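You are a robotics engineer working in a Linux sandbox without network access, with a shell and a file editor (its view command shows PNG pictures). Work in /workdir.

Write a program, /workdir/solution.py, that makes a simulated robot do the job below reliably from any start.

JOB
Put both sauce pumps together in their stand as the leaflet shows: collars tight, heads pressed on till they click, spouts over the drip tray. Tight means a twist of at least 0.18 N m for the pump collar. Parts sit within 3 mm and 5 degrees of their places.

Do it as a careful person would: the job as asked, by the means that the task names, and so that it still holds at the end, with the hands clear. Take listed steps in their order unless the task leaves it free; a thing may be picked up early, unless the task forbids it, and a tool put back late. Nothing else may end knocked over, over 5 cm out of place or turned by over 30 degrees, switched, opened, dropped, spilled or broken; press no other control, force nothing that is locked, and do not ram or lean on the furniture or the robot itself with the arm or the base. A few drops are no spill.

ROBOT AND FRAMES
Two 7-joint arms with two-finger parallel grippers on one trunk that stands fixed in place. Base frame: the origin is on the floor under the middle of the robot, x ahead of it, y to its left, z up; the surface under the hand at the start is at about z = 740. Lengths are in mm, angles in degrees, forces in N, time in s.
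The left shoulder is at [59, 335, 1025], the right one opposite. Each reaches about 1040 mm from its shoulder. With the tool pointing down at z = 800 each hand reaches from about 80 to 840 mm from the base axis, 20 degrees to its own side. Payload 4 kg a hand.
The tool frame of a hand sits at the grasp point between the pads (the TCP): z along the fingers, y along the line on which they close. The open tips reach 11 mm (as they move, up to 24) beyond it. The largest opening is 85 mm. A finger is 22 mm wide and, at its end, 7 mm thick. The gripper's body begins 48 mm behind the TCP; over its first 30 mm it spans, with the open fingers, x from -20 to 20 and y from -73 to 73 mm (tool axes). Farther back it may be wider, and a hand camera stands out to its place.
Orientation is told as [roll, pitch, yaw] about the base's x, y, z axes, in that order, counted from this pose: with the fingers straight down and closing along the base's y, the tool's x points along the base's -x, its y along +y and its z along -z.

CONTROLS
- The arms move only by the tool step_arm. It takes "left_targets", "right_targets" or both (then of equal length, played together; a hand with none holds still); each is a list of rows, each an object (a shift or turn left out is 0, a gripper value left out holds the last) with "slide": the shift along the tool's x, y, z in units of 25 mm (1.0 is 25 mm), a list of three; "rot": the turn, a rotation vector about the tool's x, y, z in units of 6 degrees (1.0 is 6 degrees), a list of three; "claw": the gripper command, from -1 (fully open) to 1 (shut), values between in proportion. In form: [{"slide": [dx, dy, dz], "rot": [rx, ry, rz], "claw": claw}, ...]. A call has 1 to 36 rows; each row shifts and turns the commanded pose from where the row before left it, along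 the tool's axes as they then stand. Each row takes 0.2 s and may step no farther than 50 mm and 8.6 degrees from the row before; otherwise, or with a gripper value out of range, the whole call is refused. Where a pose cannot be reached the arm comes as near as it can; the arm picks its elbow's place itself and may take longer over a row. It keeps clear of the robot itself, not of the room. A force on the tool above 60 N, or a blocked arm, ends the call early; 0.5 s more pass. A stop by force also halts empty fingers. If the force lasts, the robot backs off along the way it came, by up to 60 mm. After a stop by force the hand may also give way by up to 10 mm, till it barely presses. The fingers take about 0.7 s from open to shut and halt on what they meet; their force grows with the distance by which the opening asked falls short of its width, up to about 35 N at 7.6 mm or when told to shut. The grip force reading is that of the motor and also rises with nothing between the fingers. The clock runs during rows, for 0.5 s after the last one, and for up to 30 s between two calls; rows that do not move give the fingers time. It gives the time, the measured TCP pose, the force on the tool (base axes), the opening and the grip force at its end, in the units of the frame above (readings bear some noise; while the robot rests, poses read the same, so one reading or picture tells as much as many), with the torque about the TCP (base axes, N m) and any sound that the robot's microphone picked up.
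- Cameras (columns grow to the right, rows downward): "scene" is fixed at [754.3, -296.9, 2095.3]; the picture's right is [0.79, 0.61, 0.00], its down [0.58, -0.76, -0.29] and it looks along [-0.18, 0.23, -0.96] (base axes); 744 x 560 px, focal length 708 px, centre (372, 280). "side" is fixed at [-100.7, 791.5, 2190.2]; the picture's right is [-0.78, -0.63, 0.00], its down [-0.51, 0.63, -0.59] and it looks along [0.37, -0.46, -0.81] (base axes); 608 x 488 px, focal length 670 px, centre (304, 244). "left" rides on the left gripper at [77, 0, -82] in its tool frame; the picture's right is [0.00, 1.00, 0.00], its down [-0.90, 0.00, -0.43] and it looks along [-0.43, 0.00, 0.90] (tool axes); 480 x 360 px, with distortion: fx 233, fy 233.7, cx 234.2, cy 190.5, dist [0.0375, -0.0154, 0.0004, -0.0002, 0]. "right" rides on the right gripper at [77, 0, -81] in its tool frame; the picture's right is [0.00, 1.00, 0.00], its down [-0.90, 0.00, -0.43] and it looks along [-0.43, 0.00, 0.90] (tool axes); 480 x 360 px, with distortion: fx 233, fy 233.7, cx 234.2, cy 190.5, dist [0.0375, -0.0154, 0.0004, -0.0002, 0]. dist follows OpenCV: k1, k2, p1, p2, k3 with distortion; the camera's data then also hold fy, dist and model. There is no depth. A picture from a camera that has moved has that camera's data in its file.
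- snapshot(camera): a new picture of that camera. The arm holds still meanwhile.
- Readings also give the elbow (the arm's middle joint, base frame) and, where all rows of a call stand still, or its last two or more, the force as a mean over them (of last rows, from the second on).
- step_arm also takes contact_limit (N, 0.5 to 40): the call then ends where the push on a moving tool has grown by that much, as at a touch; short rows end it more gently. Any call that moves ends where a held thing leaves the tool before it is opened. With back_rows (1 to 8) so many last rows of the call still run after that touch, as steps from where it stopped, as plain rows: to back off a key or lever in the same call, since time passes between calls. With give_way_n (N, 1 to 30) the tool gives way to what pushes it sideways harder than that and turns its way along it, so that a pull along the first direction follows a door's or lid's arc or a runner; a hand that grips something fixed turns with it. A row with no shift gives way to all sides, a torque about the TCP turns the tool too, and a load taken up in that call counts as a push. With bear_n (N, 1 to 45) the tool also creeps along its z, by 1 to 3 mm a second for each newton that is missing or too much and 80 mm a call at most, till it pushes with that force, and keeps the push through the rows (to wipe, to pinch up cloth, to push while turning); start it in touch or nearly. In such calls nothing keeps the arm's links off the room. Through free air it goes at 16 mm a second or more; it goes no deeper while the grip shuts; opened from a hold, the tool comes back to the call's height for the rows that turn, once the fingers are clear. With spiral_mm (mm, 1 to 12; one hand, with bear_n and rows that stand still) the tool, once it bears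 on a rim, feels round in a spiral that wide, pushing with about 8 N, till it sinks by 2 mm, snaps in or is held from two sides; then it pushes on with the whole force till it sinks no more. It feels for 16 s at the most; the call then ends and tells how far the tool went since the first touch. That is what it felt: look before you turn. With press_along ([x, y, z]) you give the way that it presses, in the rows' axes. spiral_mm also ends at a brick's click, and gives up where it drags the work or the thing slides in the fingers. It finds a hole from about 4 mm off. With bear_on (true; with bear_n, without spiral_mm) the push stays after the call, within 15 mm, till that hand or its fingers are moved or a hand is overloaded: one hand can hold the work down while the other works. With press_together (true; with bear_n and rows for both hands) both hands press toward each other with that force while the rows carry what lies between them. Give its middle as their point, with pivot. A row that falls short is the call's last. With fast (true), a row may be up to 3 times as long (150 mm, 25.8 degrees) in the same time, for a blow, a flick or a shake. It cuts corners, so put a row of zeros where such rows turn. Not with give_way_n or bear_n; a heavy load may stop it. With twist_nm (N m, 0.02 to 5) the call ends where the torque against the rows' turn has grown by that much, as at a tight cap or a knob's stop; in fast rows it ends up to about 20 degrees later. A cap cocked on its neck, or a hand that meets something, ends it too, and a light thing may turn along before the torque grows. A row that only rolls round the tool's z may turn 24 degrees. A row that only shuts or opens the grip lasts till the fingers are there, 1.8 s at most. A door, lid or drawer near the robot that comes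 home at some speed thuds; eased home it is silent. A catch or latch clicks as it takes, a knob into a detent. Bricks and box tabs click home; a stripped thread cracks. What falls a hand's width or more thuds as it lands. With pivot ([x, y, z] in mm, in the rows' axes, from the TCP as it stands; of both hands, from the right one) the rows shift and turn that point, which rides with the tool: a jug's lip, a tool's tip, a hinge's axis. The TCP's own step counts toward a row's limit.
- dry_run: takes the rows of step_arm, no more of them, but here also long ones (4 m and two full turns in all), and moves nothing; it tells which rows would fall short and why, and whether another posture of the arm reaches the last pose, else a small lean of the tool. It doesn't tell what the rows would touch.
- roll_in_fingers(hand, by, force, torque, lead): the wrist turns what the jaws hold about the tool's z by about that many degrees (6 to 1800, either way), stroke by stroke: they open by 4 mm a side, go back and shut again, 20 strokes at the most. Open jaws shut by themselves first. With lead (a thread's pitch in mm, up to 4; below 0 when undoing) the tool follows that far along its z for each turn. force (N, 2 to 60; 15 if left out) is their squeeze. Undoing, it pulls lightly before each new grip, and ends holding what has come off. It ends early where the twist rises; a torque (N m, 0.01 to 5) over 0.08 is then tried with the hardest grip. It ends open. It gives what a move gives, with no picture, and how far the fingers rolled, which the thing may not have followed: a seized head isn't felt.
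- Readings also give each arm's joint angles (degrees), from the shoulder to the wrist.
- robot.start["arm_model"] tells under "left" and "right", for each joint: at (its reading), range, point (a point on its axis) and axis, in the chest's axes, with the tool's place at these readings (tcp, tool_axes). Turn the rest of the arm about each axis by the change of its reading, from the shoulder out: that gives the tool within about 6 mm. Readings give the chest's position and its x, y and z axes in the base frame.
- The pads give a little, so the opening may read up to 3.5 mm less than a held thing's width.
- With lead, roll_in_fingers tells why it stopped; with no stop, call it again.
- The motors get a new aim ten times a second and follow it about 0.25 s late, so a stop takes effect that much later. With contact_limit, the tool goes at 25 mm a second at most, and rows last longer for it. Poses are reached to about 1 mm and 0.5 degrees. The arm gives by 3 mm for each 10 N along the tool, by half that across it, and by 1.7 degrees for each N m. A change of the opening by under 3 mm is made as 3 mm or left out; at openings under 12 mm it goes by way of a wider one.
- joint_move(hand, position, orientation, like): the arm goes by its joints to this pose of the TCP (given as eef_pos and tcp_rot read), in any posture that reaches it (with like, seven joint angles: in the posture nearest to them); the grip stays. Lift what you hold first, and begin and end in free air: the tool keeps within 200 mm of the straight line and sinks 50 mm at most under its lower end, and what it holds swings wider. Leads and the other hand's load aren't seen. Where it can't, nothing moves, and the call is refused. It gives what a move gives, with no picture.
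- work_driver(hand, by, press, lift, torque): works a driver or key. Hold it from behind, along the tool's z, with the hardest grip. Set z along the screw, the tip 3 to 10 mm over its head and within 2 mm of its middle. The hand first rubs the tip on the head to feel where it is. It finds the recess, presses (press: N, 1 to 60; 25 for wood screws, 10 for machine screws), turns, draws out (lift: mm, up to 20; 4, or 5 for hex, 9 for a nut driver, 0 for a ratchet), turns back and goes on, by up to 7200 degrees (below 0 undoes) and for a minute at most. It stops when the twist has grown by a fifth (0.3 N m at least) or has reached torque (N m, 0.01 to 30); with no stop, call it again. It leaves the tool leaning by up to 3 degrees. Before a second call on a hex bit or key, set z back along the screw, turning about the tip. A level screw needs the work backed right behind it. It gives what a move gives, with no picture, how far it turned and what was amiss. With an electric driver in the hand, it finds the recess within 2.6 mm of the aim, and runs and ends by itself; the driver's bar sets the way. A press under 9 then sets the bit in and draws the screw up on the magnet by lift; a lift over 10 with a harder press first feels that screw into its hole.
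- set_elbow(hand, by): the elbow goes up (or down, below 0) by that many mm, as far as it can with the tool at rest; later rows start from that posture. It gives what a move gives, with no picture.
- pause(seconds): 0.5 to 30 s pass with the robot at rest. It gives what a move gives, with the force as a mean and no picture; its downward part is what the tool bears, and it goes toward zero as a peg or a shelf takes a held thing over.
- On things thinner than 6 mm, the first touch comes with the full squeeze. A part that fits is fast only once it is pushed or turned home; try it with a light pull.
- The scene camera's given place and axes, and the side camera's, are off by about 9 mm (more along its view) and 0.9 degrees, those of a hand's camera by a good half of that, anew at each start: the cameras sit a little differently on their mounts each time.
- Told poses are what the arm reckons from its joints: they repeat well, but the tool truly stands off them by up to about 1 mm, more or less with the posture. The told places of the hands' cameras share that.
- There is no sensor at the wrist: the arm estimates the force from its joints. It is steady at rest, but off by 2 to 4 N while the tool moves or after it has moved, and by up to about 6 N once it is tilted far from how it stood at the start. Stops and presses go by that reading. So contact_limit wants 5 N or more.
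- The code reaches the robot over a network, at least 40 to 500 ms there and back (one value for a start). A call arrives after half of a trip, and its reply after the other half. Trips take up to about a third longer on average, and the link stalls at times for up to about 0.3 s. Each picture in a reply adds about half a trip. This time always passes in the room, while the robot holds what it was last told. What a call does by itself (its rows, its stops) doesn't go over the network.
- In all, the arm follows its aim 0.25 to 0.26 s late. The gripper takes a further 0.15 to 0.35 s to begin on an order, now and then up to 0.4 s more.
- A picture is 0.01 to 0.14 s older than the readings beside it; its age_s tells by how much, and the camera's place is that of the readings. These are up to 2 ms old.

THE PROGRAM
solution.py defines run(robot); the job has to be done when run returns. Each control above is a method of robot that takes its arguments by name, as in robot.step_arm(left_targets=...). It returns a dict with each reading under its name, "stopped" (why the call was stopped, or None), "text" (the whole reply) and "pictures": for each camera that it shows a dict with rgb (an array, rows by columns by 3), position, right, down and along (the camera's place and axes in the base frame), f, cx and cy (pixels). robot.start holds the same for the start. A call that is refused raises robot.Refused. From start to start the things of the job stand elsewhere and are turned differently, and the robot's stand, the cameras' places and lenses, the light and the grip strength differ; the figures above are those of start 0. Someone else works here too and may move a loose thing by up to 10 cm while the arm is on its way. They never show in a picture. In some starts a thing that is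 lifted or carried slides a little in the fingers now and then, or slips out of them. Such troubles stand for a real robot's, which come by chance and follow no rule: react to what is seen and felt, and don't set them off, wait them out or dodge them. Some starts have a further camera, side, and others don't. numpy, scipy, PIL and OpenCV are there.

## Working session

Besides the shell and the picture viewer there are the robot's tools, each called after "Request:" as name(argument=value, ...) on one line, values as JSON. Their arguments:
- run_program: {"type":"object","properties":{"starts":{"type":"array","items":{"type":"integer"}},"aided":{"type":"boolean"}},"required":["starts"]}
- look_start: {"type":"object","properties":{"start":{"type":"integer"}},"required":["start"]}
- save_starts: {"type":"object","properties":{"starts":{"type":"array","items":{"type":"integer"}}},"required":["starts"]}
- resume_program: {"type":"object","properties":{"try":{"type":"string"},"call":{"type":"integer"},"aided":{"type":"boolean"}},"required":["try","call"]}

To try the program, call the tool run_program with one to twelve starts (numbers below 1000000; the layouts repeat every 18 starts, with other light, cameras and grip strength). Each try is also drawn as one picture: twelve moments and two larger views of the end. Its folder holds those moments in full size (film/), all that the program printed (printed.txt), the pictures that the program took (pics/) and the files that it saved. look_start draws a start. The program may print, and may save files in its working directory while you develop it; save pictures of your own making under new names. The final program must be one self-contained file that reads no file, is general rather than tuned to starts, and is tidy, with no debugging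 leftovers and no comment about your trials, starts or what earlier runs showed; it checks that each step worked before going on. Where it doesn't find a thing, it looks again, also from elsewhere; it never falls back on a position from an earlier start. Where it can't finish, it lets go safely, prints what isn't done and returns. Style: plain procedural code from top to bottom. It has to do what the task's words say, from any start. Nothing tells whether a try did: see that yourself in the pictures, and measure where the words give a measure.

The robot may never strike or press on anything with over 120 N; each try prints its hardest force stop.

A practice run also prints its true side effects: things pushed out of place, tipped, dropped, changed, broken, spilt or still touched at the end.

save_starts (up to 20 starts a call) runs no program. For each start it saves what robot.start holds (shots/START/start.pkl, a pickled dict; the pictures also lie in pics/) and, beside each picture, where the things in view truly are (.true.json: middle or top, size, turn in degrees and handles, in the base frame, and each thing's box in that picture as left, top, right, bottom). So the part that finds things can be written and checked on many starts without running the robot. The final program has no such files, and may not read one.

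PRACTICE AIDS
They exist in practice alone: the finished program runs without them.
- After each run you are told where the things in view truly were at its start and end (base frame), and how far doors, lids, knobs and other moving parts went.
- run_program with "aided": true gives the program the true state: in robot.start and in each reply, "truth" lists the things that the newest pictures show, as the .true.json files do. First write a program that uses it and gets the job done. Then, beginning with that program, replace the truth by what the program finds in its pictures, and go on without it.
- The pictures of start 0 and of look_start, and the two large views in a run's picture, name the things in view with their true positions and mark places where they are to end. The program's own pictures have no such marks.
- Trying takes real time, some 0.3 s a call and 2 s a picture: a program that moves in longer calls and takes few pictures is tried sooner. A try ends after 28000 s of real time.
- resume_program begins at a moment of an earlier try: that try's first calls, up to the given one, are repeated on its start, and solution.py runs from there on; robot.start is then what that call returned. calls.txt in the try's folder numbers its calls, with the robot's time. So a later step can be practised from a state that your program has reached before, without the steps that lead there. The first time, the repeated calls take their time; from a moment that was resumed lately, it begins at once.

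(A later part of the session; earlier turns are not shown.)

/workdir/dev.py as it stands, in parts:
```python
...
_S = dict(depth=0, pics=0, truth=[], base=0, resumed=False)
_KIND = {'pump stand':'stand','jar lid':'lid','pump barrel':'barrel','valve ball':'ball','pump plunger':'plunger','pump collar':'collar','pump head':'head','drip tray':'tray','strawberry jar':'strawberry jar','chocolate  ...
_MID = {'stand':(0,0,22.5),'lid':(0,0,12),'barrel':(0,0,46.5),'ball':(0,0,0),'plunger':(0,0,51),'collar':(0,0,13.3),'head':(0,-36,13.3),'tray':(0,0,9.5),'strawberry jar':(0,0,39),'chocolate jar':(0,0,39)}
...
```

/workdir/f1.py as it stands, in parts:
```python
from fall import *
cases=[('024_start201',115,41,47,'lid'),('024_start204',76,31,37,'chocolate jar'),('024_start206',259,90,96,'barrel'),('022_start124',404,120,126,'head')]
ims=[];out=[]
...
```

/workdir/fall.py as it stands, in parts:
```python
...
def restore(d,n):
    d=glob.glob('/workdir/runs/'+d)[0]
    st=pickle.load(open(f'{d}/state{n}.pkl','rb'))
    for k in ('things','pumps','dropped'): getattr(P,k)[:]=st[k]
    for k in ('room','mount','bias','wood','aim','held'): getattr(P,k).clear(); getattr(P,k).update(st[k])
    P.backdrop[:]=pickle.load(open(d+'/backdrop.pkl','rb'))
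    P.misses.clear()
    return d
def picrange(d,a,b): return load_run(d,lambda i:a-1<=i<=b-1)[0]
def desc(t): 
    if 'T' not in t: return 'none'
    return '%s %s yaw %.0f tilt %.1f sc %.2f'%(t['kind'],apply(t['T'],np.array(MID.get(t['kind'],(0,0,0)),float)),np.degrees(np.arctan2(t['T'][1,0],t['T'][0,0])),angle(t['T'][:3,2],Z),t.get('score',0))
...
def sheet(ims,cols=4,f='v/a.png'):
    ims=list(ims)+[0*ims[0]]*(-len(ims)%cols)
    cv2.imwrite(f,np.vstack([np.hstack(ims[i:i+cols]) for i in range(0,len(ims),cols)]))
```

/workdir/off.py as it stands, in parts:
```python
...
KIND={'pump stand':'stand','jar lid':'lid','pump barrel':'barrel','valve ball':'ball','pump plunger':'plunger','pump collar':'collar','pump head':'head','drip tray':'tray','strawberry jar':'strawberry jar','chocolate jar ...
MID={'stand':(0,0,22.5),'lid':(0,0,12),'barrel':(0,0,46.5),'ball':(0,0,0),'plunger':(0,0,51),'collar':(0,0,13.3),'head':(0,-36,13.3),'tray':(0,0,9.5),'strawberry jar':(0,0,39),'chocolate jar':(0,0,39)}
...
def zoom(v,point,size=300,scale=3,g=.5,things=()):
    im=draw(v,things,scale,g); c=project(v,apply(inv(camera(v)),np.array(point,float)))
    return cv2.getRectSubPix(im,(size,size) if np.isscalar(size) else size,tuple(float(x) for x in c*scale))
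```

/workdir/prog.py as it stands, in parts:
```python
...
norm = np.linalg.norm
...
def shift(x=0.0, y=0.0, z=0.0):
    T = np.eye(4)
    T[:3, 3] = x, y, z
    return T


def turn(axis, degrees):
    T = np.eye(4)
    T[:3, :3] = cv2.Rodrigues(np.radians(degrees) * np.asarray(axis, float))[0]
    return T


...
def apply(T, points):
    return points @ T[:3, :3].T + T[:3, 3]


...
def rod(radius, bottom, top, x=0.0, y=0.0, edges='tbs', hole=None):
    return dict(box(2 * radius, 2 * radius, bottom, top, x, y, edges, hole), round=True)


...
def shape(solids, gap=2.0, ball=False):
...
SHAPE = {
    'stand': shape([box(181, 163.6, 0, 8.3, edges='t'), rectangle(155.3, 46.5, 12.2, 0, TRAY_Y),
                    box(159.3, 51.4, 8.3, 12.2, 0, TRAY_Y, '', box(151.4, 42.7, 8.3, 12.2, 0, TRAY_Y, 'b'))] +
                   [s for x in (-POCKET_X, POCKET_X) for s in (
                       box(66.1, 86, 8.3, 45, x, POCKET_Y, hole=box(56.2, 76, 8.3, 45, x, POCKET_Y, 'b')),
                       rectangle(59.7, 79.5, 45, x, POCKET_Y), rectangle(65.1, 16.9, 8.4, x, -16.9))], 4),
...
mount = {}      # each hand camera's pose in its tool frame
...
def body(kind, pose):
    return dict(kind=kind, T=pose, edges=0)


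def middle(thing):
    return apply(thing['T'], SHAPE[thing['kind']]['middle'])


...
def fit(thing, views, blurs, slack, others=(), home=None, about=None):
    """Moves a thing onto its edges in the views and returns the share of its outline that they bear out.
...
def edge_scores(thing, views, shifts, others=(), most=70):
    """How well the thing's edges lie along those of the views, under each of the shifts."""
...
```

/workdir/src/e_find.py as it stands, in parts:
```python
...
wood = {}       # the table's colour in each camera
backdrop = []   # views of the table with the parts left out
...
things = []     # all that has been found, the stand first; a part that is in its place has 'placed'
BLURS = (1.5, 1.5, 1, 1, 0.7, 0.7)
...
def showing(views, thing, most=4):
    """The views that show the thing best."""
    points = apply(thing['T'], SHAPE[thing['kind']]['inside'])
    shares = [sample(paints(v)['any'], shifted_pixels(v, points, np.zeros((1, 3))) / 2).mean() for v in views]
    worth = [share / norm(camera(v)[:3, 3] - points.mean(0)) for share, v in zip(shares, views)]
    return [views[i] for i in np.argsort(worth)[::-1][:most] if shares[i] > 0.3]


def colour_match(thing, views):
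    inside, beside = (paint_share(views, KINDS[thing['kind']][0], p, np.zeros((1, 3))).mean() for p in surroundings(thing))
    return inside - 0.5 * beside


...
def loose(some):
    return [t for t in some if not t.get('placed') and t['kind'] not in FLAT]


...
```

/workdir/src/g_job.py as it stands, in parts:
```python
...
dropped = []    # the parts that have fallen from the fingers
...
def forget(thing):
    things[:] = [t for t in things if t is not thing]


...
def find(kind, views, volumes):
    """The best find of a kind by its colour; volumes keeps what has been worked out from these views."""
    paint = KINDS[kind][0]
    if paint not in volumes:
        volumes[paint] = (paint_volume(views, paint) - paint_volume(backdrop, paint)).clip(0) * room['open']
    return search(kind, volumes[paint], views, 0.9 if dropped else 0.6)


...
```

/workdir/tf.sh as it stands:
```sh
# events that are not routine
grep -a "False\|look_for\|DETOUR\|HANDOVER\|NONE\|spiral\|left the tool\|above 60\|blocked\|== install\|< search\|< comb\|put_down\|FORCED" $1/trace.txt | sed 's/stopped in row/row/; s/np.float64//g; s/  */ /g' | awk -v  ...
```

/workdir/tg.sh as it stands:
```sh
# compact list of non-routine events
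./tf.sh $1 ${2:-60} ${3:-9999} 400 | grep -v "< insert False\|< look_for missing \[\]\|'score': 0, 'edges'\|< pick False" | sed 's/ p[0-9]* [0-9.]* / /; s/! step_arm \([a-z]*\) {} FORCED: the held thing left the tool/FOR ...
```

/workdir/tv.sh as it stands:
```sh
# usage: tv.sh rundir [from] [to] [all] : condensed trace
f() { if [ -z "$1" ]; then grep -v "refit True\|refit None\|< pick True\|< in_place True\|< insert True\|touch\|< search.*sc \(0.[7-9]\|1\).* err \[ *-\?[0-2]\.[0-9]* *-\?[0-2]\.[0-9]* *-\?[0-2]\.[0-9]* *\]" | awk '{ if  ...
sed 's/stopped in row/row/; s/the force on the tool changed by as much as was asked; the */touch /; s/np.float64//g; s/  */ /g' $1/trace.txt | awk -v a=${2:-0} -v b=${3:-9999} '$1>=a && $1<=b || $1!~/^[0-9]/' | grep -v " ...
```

```bash
cd /workdir; ./tg.sh runs/025_start209 | grep -v "put_down None" | cut -c1-135 | head -70
```

```text
 213 == install plunger
 224 FORCED right [] [445, -53, 970]
 242 search plunger [ 520 -126 752] yaw 97 tilt 82 sc 0.62 | err [-0 -0 0] tyaw 96 ttilt 84 
 251 comb plunger [ 520 -125 752] yaw 96 tilt 82 sc 0.57 | err [-0 0 0] tyaw 96 ttilt 84 edges 692 at [ 521 -126 752]
 262 ! step_arm left {} row 11 (left hand): the held thing left the tool; the commanded pose is now the ['heard: thud'] [425,
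 280 search plunger [459 126. 752] yaw 83 tilt 82 sc 0.63 | err [-0 -0. 0] tyaw 86 ttilt 84
 288 comb plunger [459 126 752. ] yaw 82 tilt 83 sc 0.59 | err [-0 0 0. ] tyaw 86 ttilt 84 edges 677 at [460 125 752]
 296 refit False plunger [ 517 -130 760] yaw -39 tilt 73 sc 0.38 | err [-3 -4 8] tyaw 96 ttilt 84 
 316 search plunger [ 518. -120 753. ] yaw 66 tilt 82 sc 0.63 | err [-1. -0 1. ] tyaw 65 ttilt 84
 325 comb plunger [ 518 -120 752] yaw 66 tilt 82 sc 0.62 | err [-0 -0 0] tyaw 65 ttilt 84 edges 656 at [ 518 -121 753]
 333 refit False plunger [457 129. 759. ] yaw -3 tilt 85 sc 0.39 | err [-2 3. 7. ] tyaw 86 ttilt 84 
 349 search plunger [ 289 -329. 801. ] yaw 0 tilt 0 sc 0.40 | err [-229 -209. 49. ] tyaw 65 ttilt 84 
 365 search plunger [459 125 752] yaw 83 tilt 82 sc 0.62 | err [-0 -0 0] tyaw 86 ttilt 84
 373 comb plunger [459 126 752] yaw 82 tilt 83 sc 0.58 | err [-0 0 0] tyaw 86 ttilt 84 edges 686 at [460 125 752]
 394 == install plunger
 405 FORCED right [] [451, 90, 988]
 424 search plunger [328 121 765] yaw 71 tilt 74 sc 0.90 | err [-159 18 13] tyaw 78 ttilt 84
 428 refit False plunger [328 121 765] yaw -66 tilt 74 sc 0.08 | err [-159 18 13] tyaw 78 ttilt 84 
 444 search plunger [ 289 -329 801. ] yaw 0 tilt 0 sc 0.41 | err [-184 -336 -41. ] tyaw -177 ttilt 0 
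 460 search plunger [487 103 752] yaw 80 tilt 83 sc 0.66 | err [-0 0 0] tyaw 78 ttilt 84
 468 comb plunger [487 103 752] yaw 80 tilt 83 sc 0.62 | err [-0 0 0] tyaw 78 ttilt 84 edges 665 at [488 103 752]
 518 == install collar
 529 FORCED right [] [386, -123, 941]
 546 search collar [ 387 -158 763] yaw 0 tilt 0 sc 1.06 | err [-0 0 0] tyaw 132 ttilt 0 
 573 == install head
 583 FORCED right [] [436, -12, 946]
 601 search head [329 124 759] yaw -155 tilt 13 sc 0.93 | err [ 47 -171 -0] tyaw -90 ttilt 7
 627 == install head
 632 refit False head [329 124 759] yaw -155 tilt 13 sc 0.08 | err [-107 218 -3] tyaw -56 ttilt 80 
 648 search head [363 82. 758] yaw 68 tilt 77 sc 0.86 | err [-73 176. -4] tyaw -56 ttilt 80
 649 make_plan right price 7 tilt 90 w 26 HANDOVER at [352 95 760]
 652 refit False head [363 82. 758] yaw 68 tilt 77 sc 0.08 | err [-73 176. -4] tyaw -56 ttilt 80 
 668 search head [377 99 764] yaw -87 tilt 166 sc 1.06 | err [-59 193 1] tyaw -56 ttilt 80
 669 make_plan right price 3 tilt 165 w 23 HANDOVER at [360 98 758]
 672 refit False head [377 99 764] yaw -87 tilt 166 sc 0.08 | err [-59 193 1] tyaw -56 ttilt 80 
 688 search head [374 100 766] yaw -93 tilt 163 sc 0.89 | err [-62 194 3] tyaw -56 ttilt 80
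 689 make_plan right price 3 tilt 165 w 23 HANDOVER at [358 102 760]
 692 refit False head [374 100 766] yaw -93 tilt 163 sc 0.09 | err [-62 194 3] tyaw -56 ttilt 80 
 708 search head [373 124 754] yaw 131 tilt 82 sc 0.79 | err [-63 218 -8] tyaw -56 ttilt 80
 717 comb head [359 71 769] yaw -138 tilt 94 sc 0.27 | err [-77 165 6] tyaw -56 ttilt 80 edges 224 at [357 116 755]
 732 search head [441 -93. 756] yaw 160 tilt 82 sc 0.36 | err [ 4 1. -6] tyaw -56 ttilt 80
 758 comb head [ 825 -274. 763. ] yaw -75 tilt 16 sc 0.37 | err [ 388 -180. -0. ] tyaw -56 ttilt 80 edges 402 at [ 865. -275.
 774 search head [709 148 755. ] yaw -82 tilt 73 sc 0.72 | err [ 226 176 -140. ] tyaw 16 ttilt 0
 783 comb head [709 148. 755] yaw -77 tilt 70 sc 0.19 | err [ 226 176. -139] tyaw 16 ttilt 0 edges 620 at [721 160 758]
 799 search head [441 -92. 758] yaw 145 tilt 81 sc 0.35 | err [ 4 2. -4] tyaw -56 ttilt 80
 806 comb head [806 144 768] yaw -130 tilt 72 sc 0.37 | err [ 323 172 -126] tyaw 16 ttilt 0 edges 648 at [865. 150. 745.]
 809 comb head [900 465 762] yaw -67 tilt 76 sc 0.46 | err [ 417 493 -132] tyaw 16 ttilt 0 edges 170 at [865. 435. 745.]
 833 search head [318 106 762] yaw 108 tilt 166 sc 0.75 | err [-118 200 -0] tyaw -56 ttilt 80
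 842 comb head [355 77 768] yaw 144 tilt 157 sc 0.35 | err [-81 171 5] tyaw -56 ttilt 80 edges 371 at [334 112 757]
 857 search head [ 432 -102 764] yaw 163 tilt 9 sc 0.38 | err [-4 -8 1] tyaw -56 ttilt 80
 864 comb head [803. 147 755] yaw -87 tilt 74 sc 0.40 | err [ 320. 175 -139] tyaw 16 ttilt 0 edges 668 at [865. 155. 745.]
 881 look_for missing ['head']
```

```bash
cd /workdir; for s in 210 211; do echo == $s; ./tg.sh runs/025_start$s | grep -v "put_down None\|sc 0\.[0-3]" | cut -c1-125 | head -60; done
```

```text
== 210
 133 == install barrel
 144 FORCED right [] [394, -99, 978]
 162 search barrel [ 498. -112 753. ] yaw 111 tilt 86 sc 0.90 | err [-0. 0 0. ] tyaw -77 ttilt 87 
 181 == install barrel
 192 FORCED left [] [443, -68, 967]
 211 search barrel [ 458 -279 798] yaw 1 tilt 168 sc 0.81 | err [ 46 -250 36] tyaw -121 ttilt 81 
 213 make_plan right price 2 tilt 165 w 22 HANDOVER at [ 457 -278 791]
 232 search barrel [374. 131 764] yaw 81 tilt 82 sc 0.76 | err [-43. 107 -41] tyaw 150 ttilt 0 
 265 comb barrel [ 316 -271 770] yaw 0 tilt 95 sc 0.53 | err [ -95 -242 8] tyaw -121 ttilt 81 edges 519 at [ 310. -285. 745.]
 266 make_plan right price 7 tilt 0 w 41 CLEARING DETOUR tray at [ 310 -244 758]
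 301 search barrel [377. 130. 766] yaw 80 tilt 81 sc 0.77 | err [-40. 106. -39] tyaw 150 ttilt 0 
 334 comb barrel [595 81 762] yaw 133 tilt 100 sc 0.50 | err [178 57 -43] tyaw 150 ttilt 0 edges 542 at [590. 65. 745.]
 343 comb barrel [412 -29 762] yaw -120 tilt 80 sc 0.76 | err [ 0 -0 0] tyaw -121 ttilt 81 edges 392 at [450. -55. 745.]
 345 make_plan left price 9 tilt 90 w 22 HANDOVER at [406 -25 763]
 388 == install ball
 398 FORCED right [] [410, -203, 899]
 416 search ball [ 412 -218 757. ] yaw 0 tilt 0 sc 1.20 | err [ 0 -0 -0. ] tyaw 156 ttilt 140 
 435 == install ball
 447 FORCED left [] [416, 15, 899]
 464 search ball [469 38 755] yaw 0 tilt 0 sc 0.96 | err [ 1 -0 0] tyaw 168 ttilt 82 
 502 == install plunger
 513 FORCED left [] [376, 62, 1007]
 531 search plunger [417 132 760] yaw 144 tilt 74 sc 0.66 | err [0 0 0] tyaw 85 ttilt 75 
 539 comb plunger [417 131 759] yaw 144 tilt 74 sc 0.63 | err [ 0 -0 -0] tyaw 85 ttilt 75 edges 612 at [418. 133. 760]
 619 == install head
 629 FORCED right [] [383, 45, 945]
 647 search head [271 47 757] yaw -70 tilt 173 sc 0.65 | err [-0 1 -0] tyaw -71 ttilt 175
 657 comb head [270 45 753] yaw -71 tilt 180 sc 0.76 | err [-1 -0 -4] tyaw -71 ttilt 175 edges 608 at [254 41 754]
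 682 == install head
 683 make_plan left price 2 tilt 165 w 23 HANDOVER at [254. 40. 751] 
 692 FORCED left [] [390, 43, 1008]
 710 search head [434 -81. 753] yaw 148 tilt 0 sc 0.58 | err [ 49 -123. -141] tyaw -121 ttilt 0
 743 comb head [560 44 757] yaw -15 tilt 71 sc 0.45 | err [ 175 2 -137] tyaw -121 ttilt 0 edges 438 at [595. 70. 745.]
 778 search head [420. 460 759] yaw -24 tilt 62 sc 0.50 | err [ 35. 418 -135] tyaw -121 ttilt 0 
 842 search head [ 347 -146 763. ] yaw 118 tilt 13 sc 0.73 | err [ -37 -188 -132. ] tyaw -121 ttilt 0
 895 look_for missing ['head']
== 211
 93 == install lid
 104 FORCED left [] [512, 113, 910]
 122 search lid [501. 146. 771] yaw 152 tilt 18 sc 0.88 | err [ 0. -0. -0] tyaw 152 ttilt 19
 142 == install lid
 153 FORCED left [] [425, -65, 907]
 171 search lid [382 -74 752. ] yaw 30 tilt 180 sc 1.01 | err [ 0 0 -0. ] tyaw 30 ttilt 180 
 172 make_plan left price 4 tilt 165 w 78 HANDOVER at [382 -74 757] 
 203 refit False plunger [ 483. -252 801. ] yaw -0 tilt 0 sc 0.40 | err [-1. -0 0. ] tyaw 96 ttilt 0 
 219 search plunger [ 483 -251 801. ] yaw 0 tilt 0 sc 0.81 | err [-0 0 -0. ] tyaw 96 ttilt 0 
 237 == install barrel
 247 FORCED right [] [522, -160, 977]
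 265 search barrel [ 523. -207 796] yaw -0 tilt 0 sc 0.94 | err [-0. 0 0] tyaw -111 ttilt 0
 364 == install plunger
 375 FORCED left [] [435, -46, 1007]
 393 search plunger [ 449 -143 764] yaw 99 tilt 68 sc 0.59 | err [ 71 -80 10] tyaw -66 ttilt 92 
 425 comb plunger [379 -65 753] yaw -70 tilt 91 sc 0.50 | err [ 1 -2 -0] tyaw -66 ttilt 92 edges 588 at [360. -75. 745.]
 510 == install head
 520 FORCED right [] [512, -335, 946]
 538 search head [ 425 -457 753] yaw -51 tilt 0 sc 0.98 | err [-0 0 0] tyaw -51 ttilt 0
 564 == install head
 575 FORCED left [] [481, -43, 961]
 594 search head [ 588 -100 757] yaw 179 tilt 6 sc 0.66 | err [ 75 -117 -5] tyaw 78 ttilt 95
 619 search head [ 896 -311 756] yaw 17 tilt 74 sc 0.67 | err [ 336 -273 -138] tyaw 180 ttilt 0
 683 search head [518 18 763. ] yaw -58 tilt 20 sc 0.61 | err [5 1 0. ] tyaw 78 ttilt 95
 693 comb head [513 17 761] yaw 57 tilt 92 sc 0.76 | err [ 0 0 -1] tyaw 78 ttilt 95 edges 504 at [532 28 765]
 694 make_plan left price 5 tilt 135 w 23 HANDOVER at [528 25 763] 
 745 == install tray
 746 make_plan right price 18 tilt 0 w 41 DETOUR at [ 376 -347 758] 
 755 FORCED right [] [379, -285, 954]
 773 search tray [ 379 -311 759] yaw -4 tilt 0 sc 0.95 | err [0 0 0] tyaw -4 ttilt 0 
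 774 make_plan right price 18 tilt 0 w 41 DETOUR at [ 379 -311 758] 
```

```bash
cd /workdir; cat > f9.py <<'EOF'
from fall import *
def tracelines(d): return [l for l in open(glob.glob('runs/'+d)[0]+'/trace.txt',errors='ignore')]
def pno(d,call):
    return [int(l.split()[1][1:]) for l in tracelines(d) if l.split() and l.split()[0]==str(call)][-1]
def state_before(d,call):
    return max(n for n in (int(re.findall(r'state(\d+)',f)[0]) for f in glob.glob('runs/'+d+'/state*.pkl')) if n<=call)
import re
def at(d,call,npics,kind):
    p=pno(d,call); full=restore(d,state_before(d,call)); V=picrange(full,p-npics+1,p)
    tr=[q for v in V for q in v['truth'] if KIND.get(q['name'])==kind]
    for t in loose(things):
        if t['kind']==kind and not any(norm(apply(t['T'],np.array(MID[kind],float))-q['centre'])<5 for q in tr): forget(t)
    P.dropped.append(kind)
    return V
if __name__=='__main__':
    ims=[]
    for d,call,n,kind in [('025_start209',601,7,'head'),('025_start209',668,7,'head'),('025_start210',211,7,'barrel'),('025_start210',232,7,'barrel'),('025_start211',619,14,'head'),('025_start209',774,7,'head')]:
        V=at(d,call,n,kind); t=find(kind,V,{}); S=showing(V,t); print(desc(t),t['edges'],len(S))
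        ims.append(zoom(S[0],middle(t),(400,300),2,things=[t]))
    V=at('025_start209',732,17,'head'); t=body('head',shift(437,-94,763))
    ims+=[zoom(v,(437,-94,763),(400,300),2.5) for v in showing(V,t)[:2]]
    sheet(ims,4)
EOF
rm -f v/a.png; python f9.py
```

```text
head [329.43 124.9  759.59] yaw -155 tilt 13.4 sc 0.93 17 2
head [377.22  99.28 764.84] yaw -87 tilt 166.1 sc 1.06 9 2
barrel [ 458.4  -280.48  798.59] yaw 1 tilt 168.1 sc 0.84 17 1
barrel [374.02 131.49 764.71] yaw 81 tilt 82.0 sc 0.76 28 0Traceback (most recent call last):
  File "/workdir/f9.py", line 19, in <module>
    ims.append(zoom(S[0],middle(t),(400,300),2,things=[t]))
                    ~^^^
IndexError: list index out of range
```

View /workdir/v/a.png

```text
The path /workdir/v/a.png does not exist. Please provide a valid path.
```

```bash
cd /workdir; sed -i "s/txt+=f\" {k\[:3\]}{f\['score'\]\*100:.0f}\"+/txt+=f\" {k[:3]}{f['score']*100:.0f}\/{f['edges']}\"+/" t10.py; cat par.sh; ./par.sh t10.py > /tmp/t10.txt 2>&1; python - <<'EOF'
import re,collections
e=collections.defaultdict(list)
for l in open('/tmp/t10.txt'):
    for k,s,n in re.findall(r' ([a-z]{3})(\d+)/(\d+)',l): e[k].append((int(n),int(s)))
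    if '!!' in l or 'MISS' in l or 'Error' in l: print(l.split()[0],re.findall(r'\S+!!\S+',l),l[-30:])
for k in e: print(k,sorted(n for n,s in e[k])[:5],sorted(s for n,s in e[k])[:5])
EOF
```

```text
export OMP_NUM_THREADS=1 OPENBLAS_NUM_THREADS=1; python -c "import off"; python $1 $(seq 36 44) > /tmp/o1 2>&1 & sleep 2; python $1 $(seq 45 53) > /tmp/o2 2>&1; wait; cat /tmp/o1 /tmp/o2
lef [1386, 1406, 1420, 1422, 1472] [70, 72, 72, 73, 74]
rig [1410, 1434, 1499, 1501, 1559] [59, 69, 72, 73, 75]
str [950, 977, 993, 996, 1047] [82, 83, 84, 85, 85]
cho [774, 875, 936, 970, 976] [68, 70, 72, 75, 76]
tra [434, 450, 467, 533, 541] [78, 80, 80, 82, 82]
lid [970, 980, 981, 993, 998] [77, 82, 86, 87, 91]
hea [281, 349, 371, 418, 436] [83, 85, 86, 86, 88]
col [326, 353, 353, 353, 382] [87, 87, 88, 89, 90]
bar [271, 274, 287, 369, 381] [74, 78, 80, 80, 81]
plu [250, 269, 283, 431, 440] [62, 63, 67, 69, 69]
bal [88, 88, 91, 94, 95] [88, 92, 93, 94, 97]
```

```bash
cd /workdir; ./tv.sh runs/025_start209 288 297 all | cut -c1-170; cat > f10.py <<'EOF'
from f9 import *
ims=[]
V=at('025_start209',732,17,'head'); t=body('head',shift(437,-94,763))
ims+=[zoom(v,(437,-94,763),(400,300),2.5) for v in showing(V,t)[:2]]
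d='025_start209'; p=pno(d,296); V=picrange(restore(d,213),p-1,p)
ims+=[zoom(v,(520,-126,752),(400,300),1.5) for v in V]
sheet(ims,4)
EOF
rm -f v/a.png; python f10.py
```

```text
 288 p87 504.1 < comb plunger [459.8 126.4 752. ] yaw 82 tilt 83.5 sc 0.59 | err [-0.2 0.4 0. ] tyaw 86.0 ttilt 84 edges 677 at [460.7 125.8 752.8] cpu 5
 288 p87 504.1 < look_for missing [] cpu 10
 290 p87 517.1 < make_plan right price 10.6 tilt 90 w 11 at [ 522.1 -128.2 758.7] 
 294 p88 528.3 < refit True plunger [ 518.7 -131.1 764.3] yaw -39 tilt 73.9 sc 0.54 | err [-2.3 -5.1 12.3] tyaw 96.0 ttilt 84 
 296 p89 529.7 < refit True plunger [ 517.5 -130.2 760.1] yaw -39 tilt 73.8 sc 0.48 | err [-3.5 -4.2 8.1] tyaw 96.0 ttilt 84 
 296 p89 529.7 < refit False plunger [ 517.5 -130.2 760.1] yaw -39 tilt 73.8 sc 0.38 | err [-3.5 -4.2 8.1] tyaw 96.0 ttilt 84 
```

View /workdir/v/a.png

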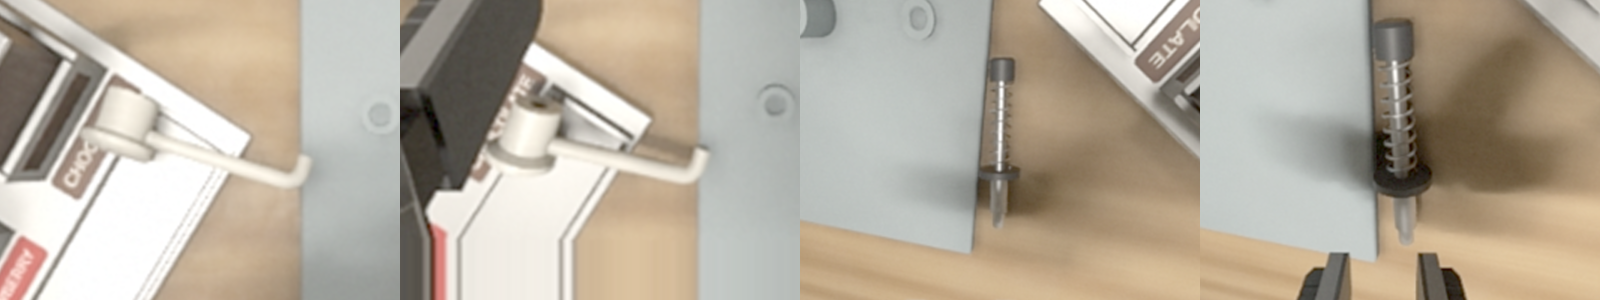

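```bash
cd /workdir; cat > f11.py <<'EOF'
from f9 import *
data=[]
for d,call,n in [('025_start209',251,3),('025_start209',294,1),('025_start209',296,1),('025_start209',468,3),('025_start210',539,3),('025_start211',425,3),('025_start211',203,1),('025_start211',219,7),('024_start201',58,14),('025_start213',58,14),('025_start216',58,14)]:
    try: p=pno(d,call)
    except IndexError: p=23
    full=restore(d,state_before(d,max(call,62))); V=picrange(full,p-n+1,p)
    data.append((d,call,V,dict(mount),[dict(t) for t in things],dict(wood),list(backdrop)))
for r in (5.8,2.6,3.0,3.4,3.8):
    SHAPE['plunger']=shape([rod(6.4, 0, 13), rod(r, 13, 62.8, edges='s'), rod(13.5, 62.8, 66.5), rod(5.6, 66.5, 91), rod(4, 91, 102)])
    out=[]
    for d,call,V,m,th,w,bd in data:
        mount.update(m); wood.update(w); things[:]=[t for t in th if t['kind']!='plunger']; backdrop[:]=bd
        tr={tuple(np.round(np.array(q['centre'])/8)):q for v in V for q in v['truth'] if q['name']=='pump plunger'}
        best=[]
        for q in tr.values():
            c=np.array(q['centre'])
            tries=[body('plunger',shift(*c)@turn(Z,y)@turn(X,q['tilt'])@shift(z=-51)) for y in (range(0,360,4) if q['tilt']>5 else [0])]
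            S=showing(V,tries[0])
            if not S: continue
            t=max(tries,key=lambda t:edge_scores(t,S,np.zeros((1,3)))[0])
            s=fit(t,S,BLURS,(1,1,.5,1,1,1),things)
            if t['edges']>60: best.append('%.2f'%(s+.3*colour_match(t,S)))
        out.append('/'.join(best))
    print(r,*out)
EOF
python f11.py
```

```text
5.8 0.55 0.61 0.62 0.60/0.86 0.61/0.83 0.57 0.44 0.71/0.82 0.73/0.82 0.80/0.70 0.76/0.70
2.6 0.61 0.60 0.62 0.64/0.85 0.64/0.83 0.61  0.59/0.77 0.69/0.80 0.76/0.66 0.72/0.69
3.0 0.58 0.61 0.65 0.61/0.85 0.63/0.83 0.60  0.62/0.78 0.69/0.80 0.76/0.66 0.73/0.68
3.4 0.56 0.60 0.69 0.59/0.86 0.63/0.83 0.58 0.51 0.59/0.79 0.70/0.80 0.76/0.66 0.73/0.68
3.8 0.55 0.59 0.67 0.58/0.86 0.62/0.84 0.56 0.43 0.57/0.78 0.71/0.79 0.76/0.66 0.73/0.68
```

```bash
cd /workdir && ls && wc -l src/*.py && cat force.json && cat src/a_base.py src/b_arm.py
```

```text
__pycache__
bodies.pkl
body.py
build.sh
cal.pkl
cases.pkl
col.pkl
dev.py
f1.py
f10.py
f11.py
f2.py
f2s.py
f3.py
f4.py
f5.py
f6.py
f7.py
f8.py
f9.py
fall.py
fing.pkl
force.json
g1.pkl
g1.py
g2.py
g3.pkl
g3.py
g4.py
geo.py
ih.pkl
lib0.py
lib1.py
mont.py
off.py
ortho.py
par.sh
pics
prog.py
rec.py
res.py
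runs
shots
solution.py
src
start0
sub.py
t1.py
t10.py
t10b.py
t11.py
t12.py
t13.py
t14.py
t15.py
t16.py
t17.py
t18.py
t19.py
t2.py
t20.py
t21.py
t22.py
t23.py
t24.py
t25.py
t26.py
t27.py
t28.py
t29.py
t3.py
t30.py
t31.py
t32.py
t33.py
t34.py
t35.py
t36.py
t37.py
t4.py
t5.py
t6.py
t7.py
t8.py
t9.py
tf.sh
tg.sh
trace.txt
tv.sh
v
vis.py
   74 src/a_base.py
  112 src/b_arm.py
  173 src/c_shape.py
  179 src/d_see.py
  341 src/e_find.py
  350 src/f_plan.py
  597 src/g_job.py
 1826 total
{"jar":0.15,"lid":0.45,"barrel":0.45,"ball":0.3,"plunger":0.5,"collar":0.4,"head":0.6,"tray":0.5}
"""Assembles the two sauce pumps in their stand, in the order of the leaflet.

Parts are found and measured by fitting their outlines to pictures of the hand cameras.
Lengths are in mm, angles in degrees; a pose is a 4 x 4 matrix in the base frame.
"""
import itertools

import cv2
import numpy as np
from scipy.spatial import cKDTree
from scipy.spatial.transform import Rotation

X, Y, Z = np.eye(3)
inv = np.linalg.inv
norm = np.linalg.norm

HANDS = ('left', 'right')
SIDE = {'left': 1, 'right': -1}
OTHER = {'left': 'right', 'right': 'left'}
TABLE = 740.0


class GiveUp(Exception):
    pass


# ---------------------------------------------------------------- poses

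def unit(v):
    return v / (norm(v, axis=-1, keepdims=True) + 1e-12)


def shift(x=0.0, y=0.0, z=0.0):
    T = np.eye(4)
    T[:3, 3] = x, y, z
    return T


def turn(axis, degrees):
    T = np.eye(4)
    T[:3, :3] = cv2.Rodrigues(np.radians(degrees) * np.asarray(axis, float))[0]
    return T


def frame(x_axis, z_axis, origin):
    T = shift(*origin)
    T[:3, :3] = np.stack([x_axis, np.cross(z_axis, x_axis), z_axis], 1)
    return T


def nudge(d):
    """The pose of a small motion: three shifts, then a rotation vector in degrees."""
    return shift(*d[:3]) @ turn(d[3:], 1)


def motion(T):
    """The inverse of nudge."""
    return np.r_[T[:3, 3], Rotation.from_matrix(T[:3, :3]).as_rotvec(degrees=True)]


def apply(T, points):
    return points @ T[:3, :3].T + T[:3, 3]


def angle(a, b):
    return np.degrees(np.arccos(np.clip((unit(a) * unit(b)).sum(-1), -1, 1)))


def lattice(*ranges):
    return np.array(list(itertools.product(*ranges)), float)


DOWN = turn(Y, 180)

# ---------------------------------------------------------------- arms

robot = None
reading = {}    # the newest readings
aim = {}        # the pose that each hand has been told to take
replies = []    # the text of every reply
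bias = {hand: np.eye(4) for hand in HANDS}      # how each arm stands off its told poses


def call(name, **arguments):
    reading.update(getattr(robot, name)(**arguments))
    replies.append(reading['text'])
    return reading


def tool(hand):
    T = shift(*reading[hand + '_eef_pos'])
    T[:3, :3] = Rotation.from_euler('xyz', reading[hand + '_tcp_rot'], degrees=True).as_matrix()
    return bias[hand] @ T @ DOWN


def forearm(hand, point, along):
    """Wrist, stretch of the arm and direction of the forearm, with the elbow up."""
    shoulder = np.array([59, 335 * SIDE[hand], 1025])
    wrist = point - 309.5 * along
    stretch = norm(wrist - shoulder, axis=-1, keepdims=True)
    out = (wrist - shoulder) / stretch
    ahead = np.minimum((421 ** 2 - 314.5 ** 2 + stretch ** 2) / (2 * stretch), 420)
    elbow = shoulder + ahead * out + np.sqrt(421 ** 2 - ahead ** 2) * unit(Z - out[..., 2:] * out)
    return wrist, stretch[..., 0], unit(wrist - elbow)


def wrist_roll(hand, T):
    direction = forearm(hand, T[..., :3, 3], T[..., :3, 2])[2]
    x, y = (direction * T[..., :3, 0]).sum(-1), (direction * T[..., :3, 1]).sum(-1)
    return (90 - np.degrees(np.arctan2(-x, y))) % 360 - 180


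def pose_with_roll(hand, point, along, roll):
    hinge = unit(np.cross(forearm(hand, point, along)[2], along))
    return frame(hinge, along, point) @ turn(Z, roll + 90)


def rows_through(start, poses, step=40.0, swing=8.0):
    rows = []
    for goal in poses:
        d = motion(inv(start) @ goal)
        count = int(max(1, np.ceil(norm(d[:3]) / step), np.ceil(norm(d[3:]) / swing)))
        for i in range(count):
            slide = d[:3] @ turn(d[3:], i / count)[:3, :3] / count
            rows.append({'slide': (slide / 25).tolist(), 'rot': (d[3:] / count / 6).tolist()})
        start = goal
    return rows


def move(hand, *poses, step=40.0, **options):
    """Goes through the poses on straight lines; returns why the arm stopped early, or None."""
    rows = rows_through(aim[hand], poses, step) + [{}]
    for i in range(0, len(rows), 36):
        stopped = call('step_arm', **{hand + '_targets': rows[i:i + 36]}, **options)['stopped']
        if stopped:
            break
    error = motion(inv(poses[-1]) @ tool(hand))
    if stopped or 'bear_n' in options or norm(error[:3]) > 3 or norm(error[3:]) > 2:
        aim[hand] = tool(hand)
    else:
        aim[hand] = poses[-1] @ nudge(0.3 * error)
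    return stopped


def set_fingers(hand, width):
    call('step_arm', **{hand + '_targets': [{'claw': float(np.clip(1 - 2 * width / 85, -1, 1))}, {}]})
    return reading[hand + '_width']


def sweep(hand, start, goal, roll=None):
    """Poses on the straight way to a goal, turning the way round that the wrist allows; roll is its angle at the start."""
    rolls = wrist_roll(hand, start), wrist_roll(hand, goal)
    if roll is not None:
        rolls = rolls[0] + 360 * round((roll - rolls[0]) / 360), rolls[1]
    count = int(1 + max(norm(goal[:3, 3] - start[:3, 3]) / 34, abs(rolls[1] - rolls[0]) / 6.5,
                        angle(start[:3, 2], goal[:3, 2]) / 5))
    return [pose_with_roll(hand, start[:3, 3] * (1 - t) + goal[:3, 3] * t,
                           unit(start[:3, 2] * (1 - t) + goal[:3, 2] * t), rolls[0] * (1 - t) + rolls[1] * t)
            for t in np.arange(1, count + 1) / count]


def strain(hand, T):
    """How near each of the poses lies to the limits of the arm; infinite beyond them."""
    _, stretch, direction = forearm(hand, T[..., :3, 3], T[..., :3, 2])
    bend, roll = angle(direction, T[..., :3, 2]), abs(wrist_roll(hand, T))
    over = np.array([(stretch - 680) / 25, (bend - 85) / 10, (35 - bend) / 12, (roll - 100) / 25])
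    within = (280 < stretch) & (stretch < 728) & (bend < 106) & (roll < 160)
    return np.where(within, (over.clip(0) ** 2).sum(0) + roll / 200, np.inf)


def in_reach(hand, poses):
    rows = rows_through(aim[hand], poses, 5000, 360)
    try:
        return 'fall short' not in robot.dry_run(**{hand + '_targets': rows})['text']
    except robot.Refused:
        return False


def keep_elbow_up(hand):
    T = tool(hand)
    wrist, _, direction = forearm(hand, T[:3, 3], T[:3, 2])
    off = np.array(reading[hand + '_elbow']) - (wrist - 314.5 * direction)
    if norm(off) > 70 or off[1] * SIDE[hand] > 40:
        call('set_elbow', hand=hand, by=max(-off[2], 0) + 10)
        aim[hand] = tool(hand)
```

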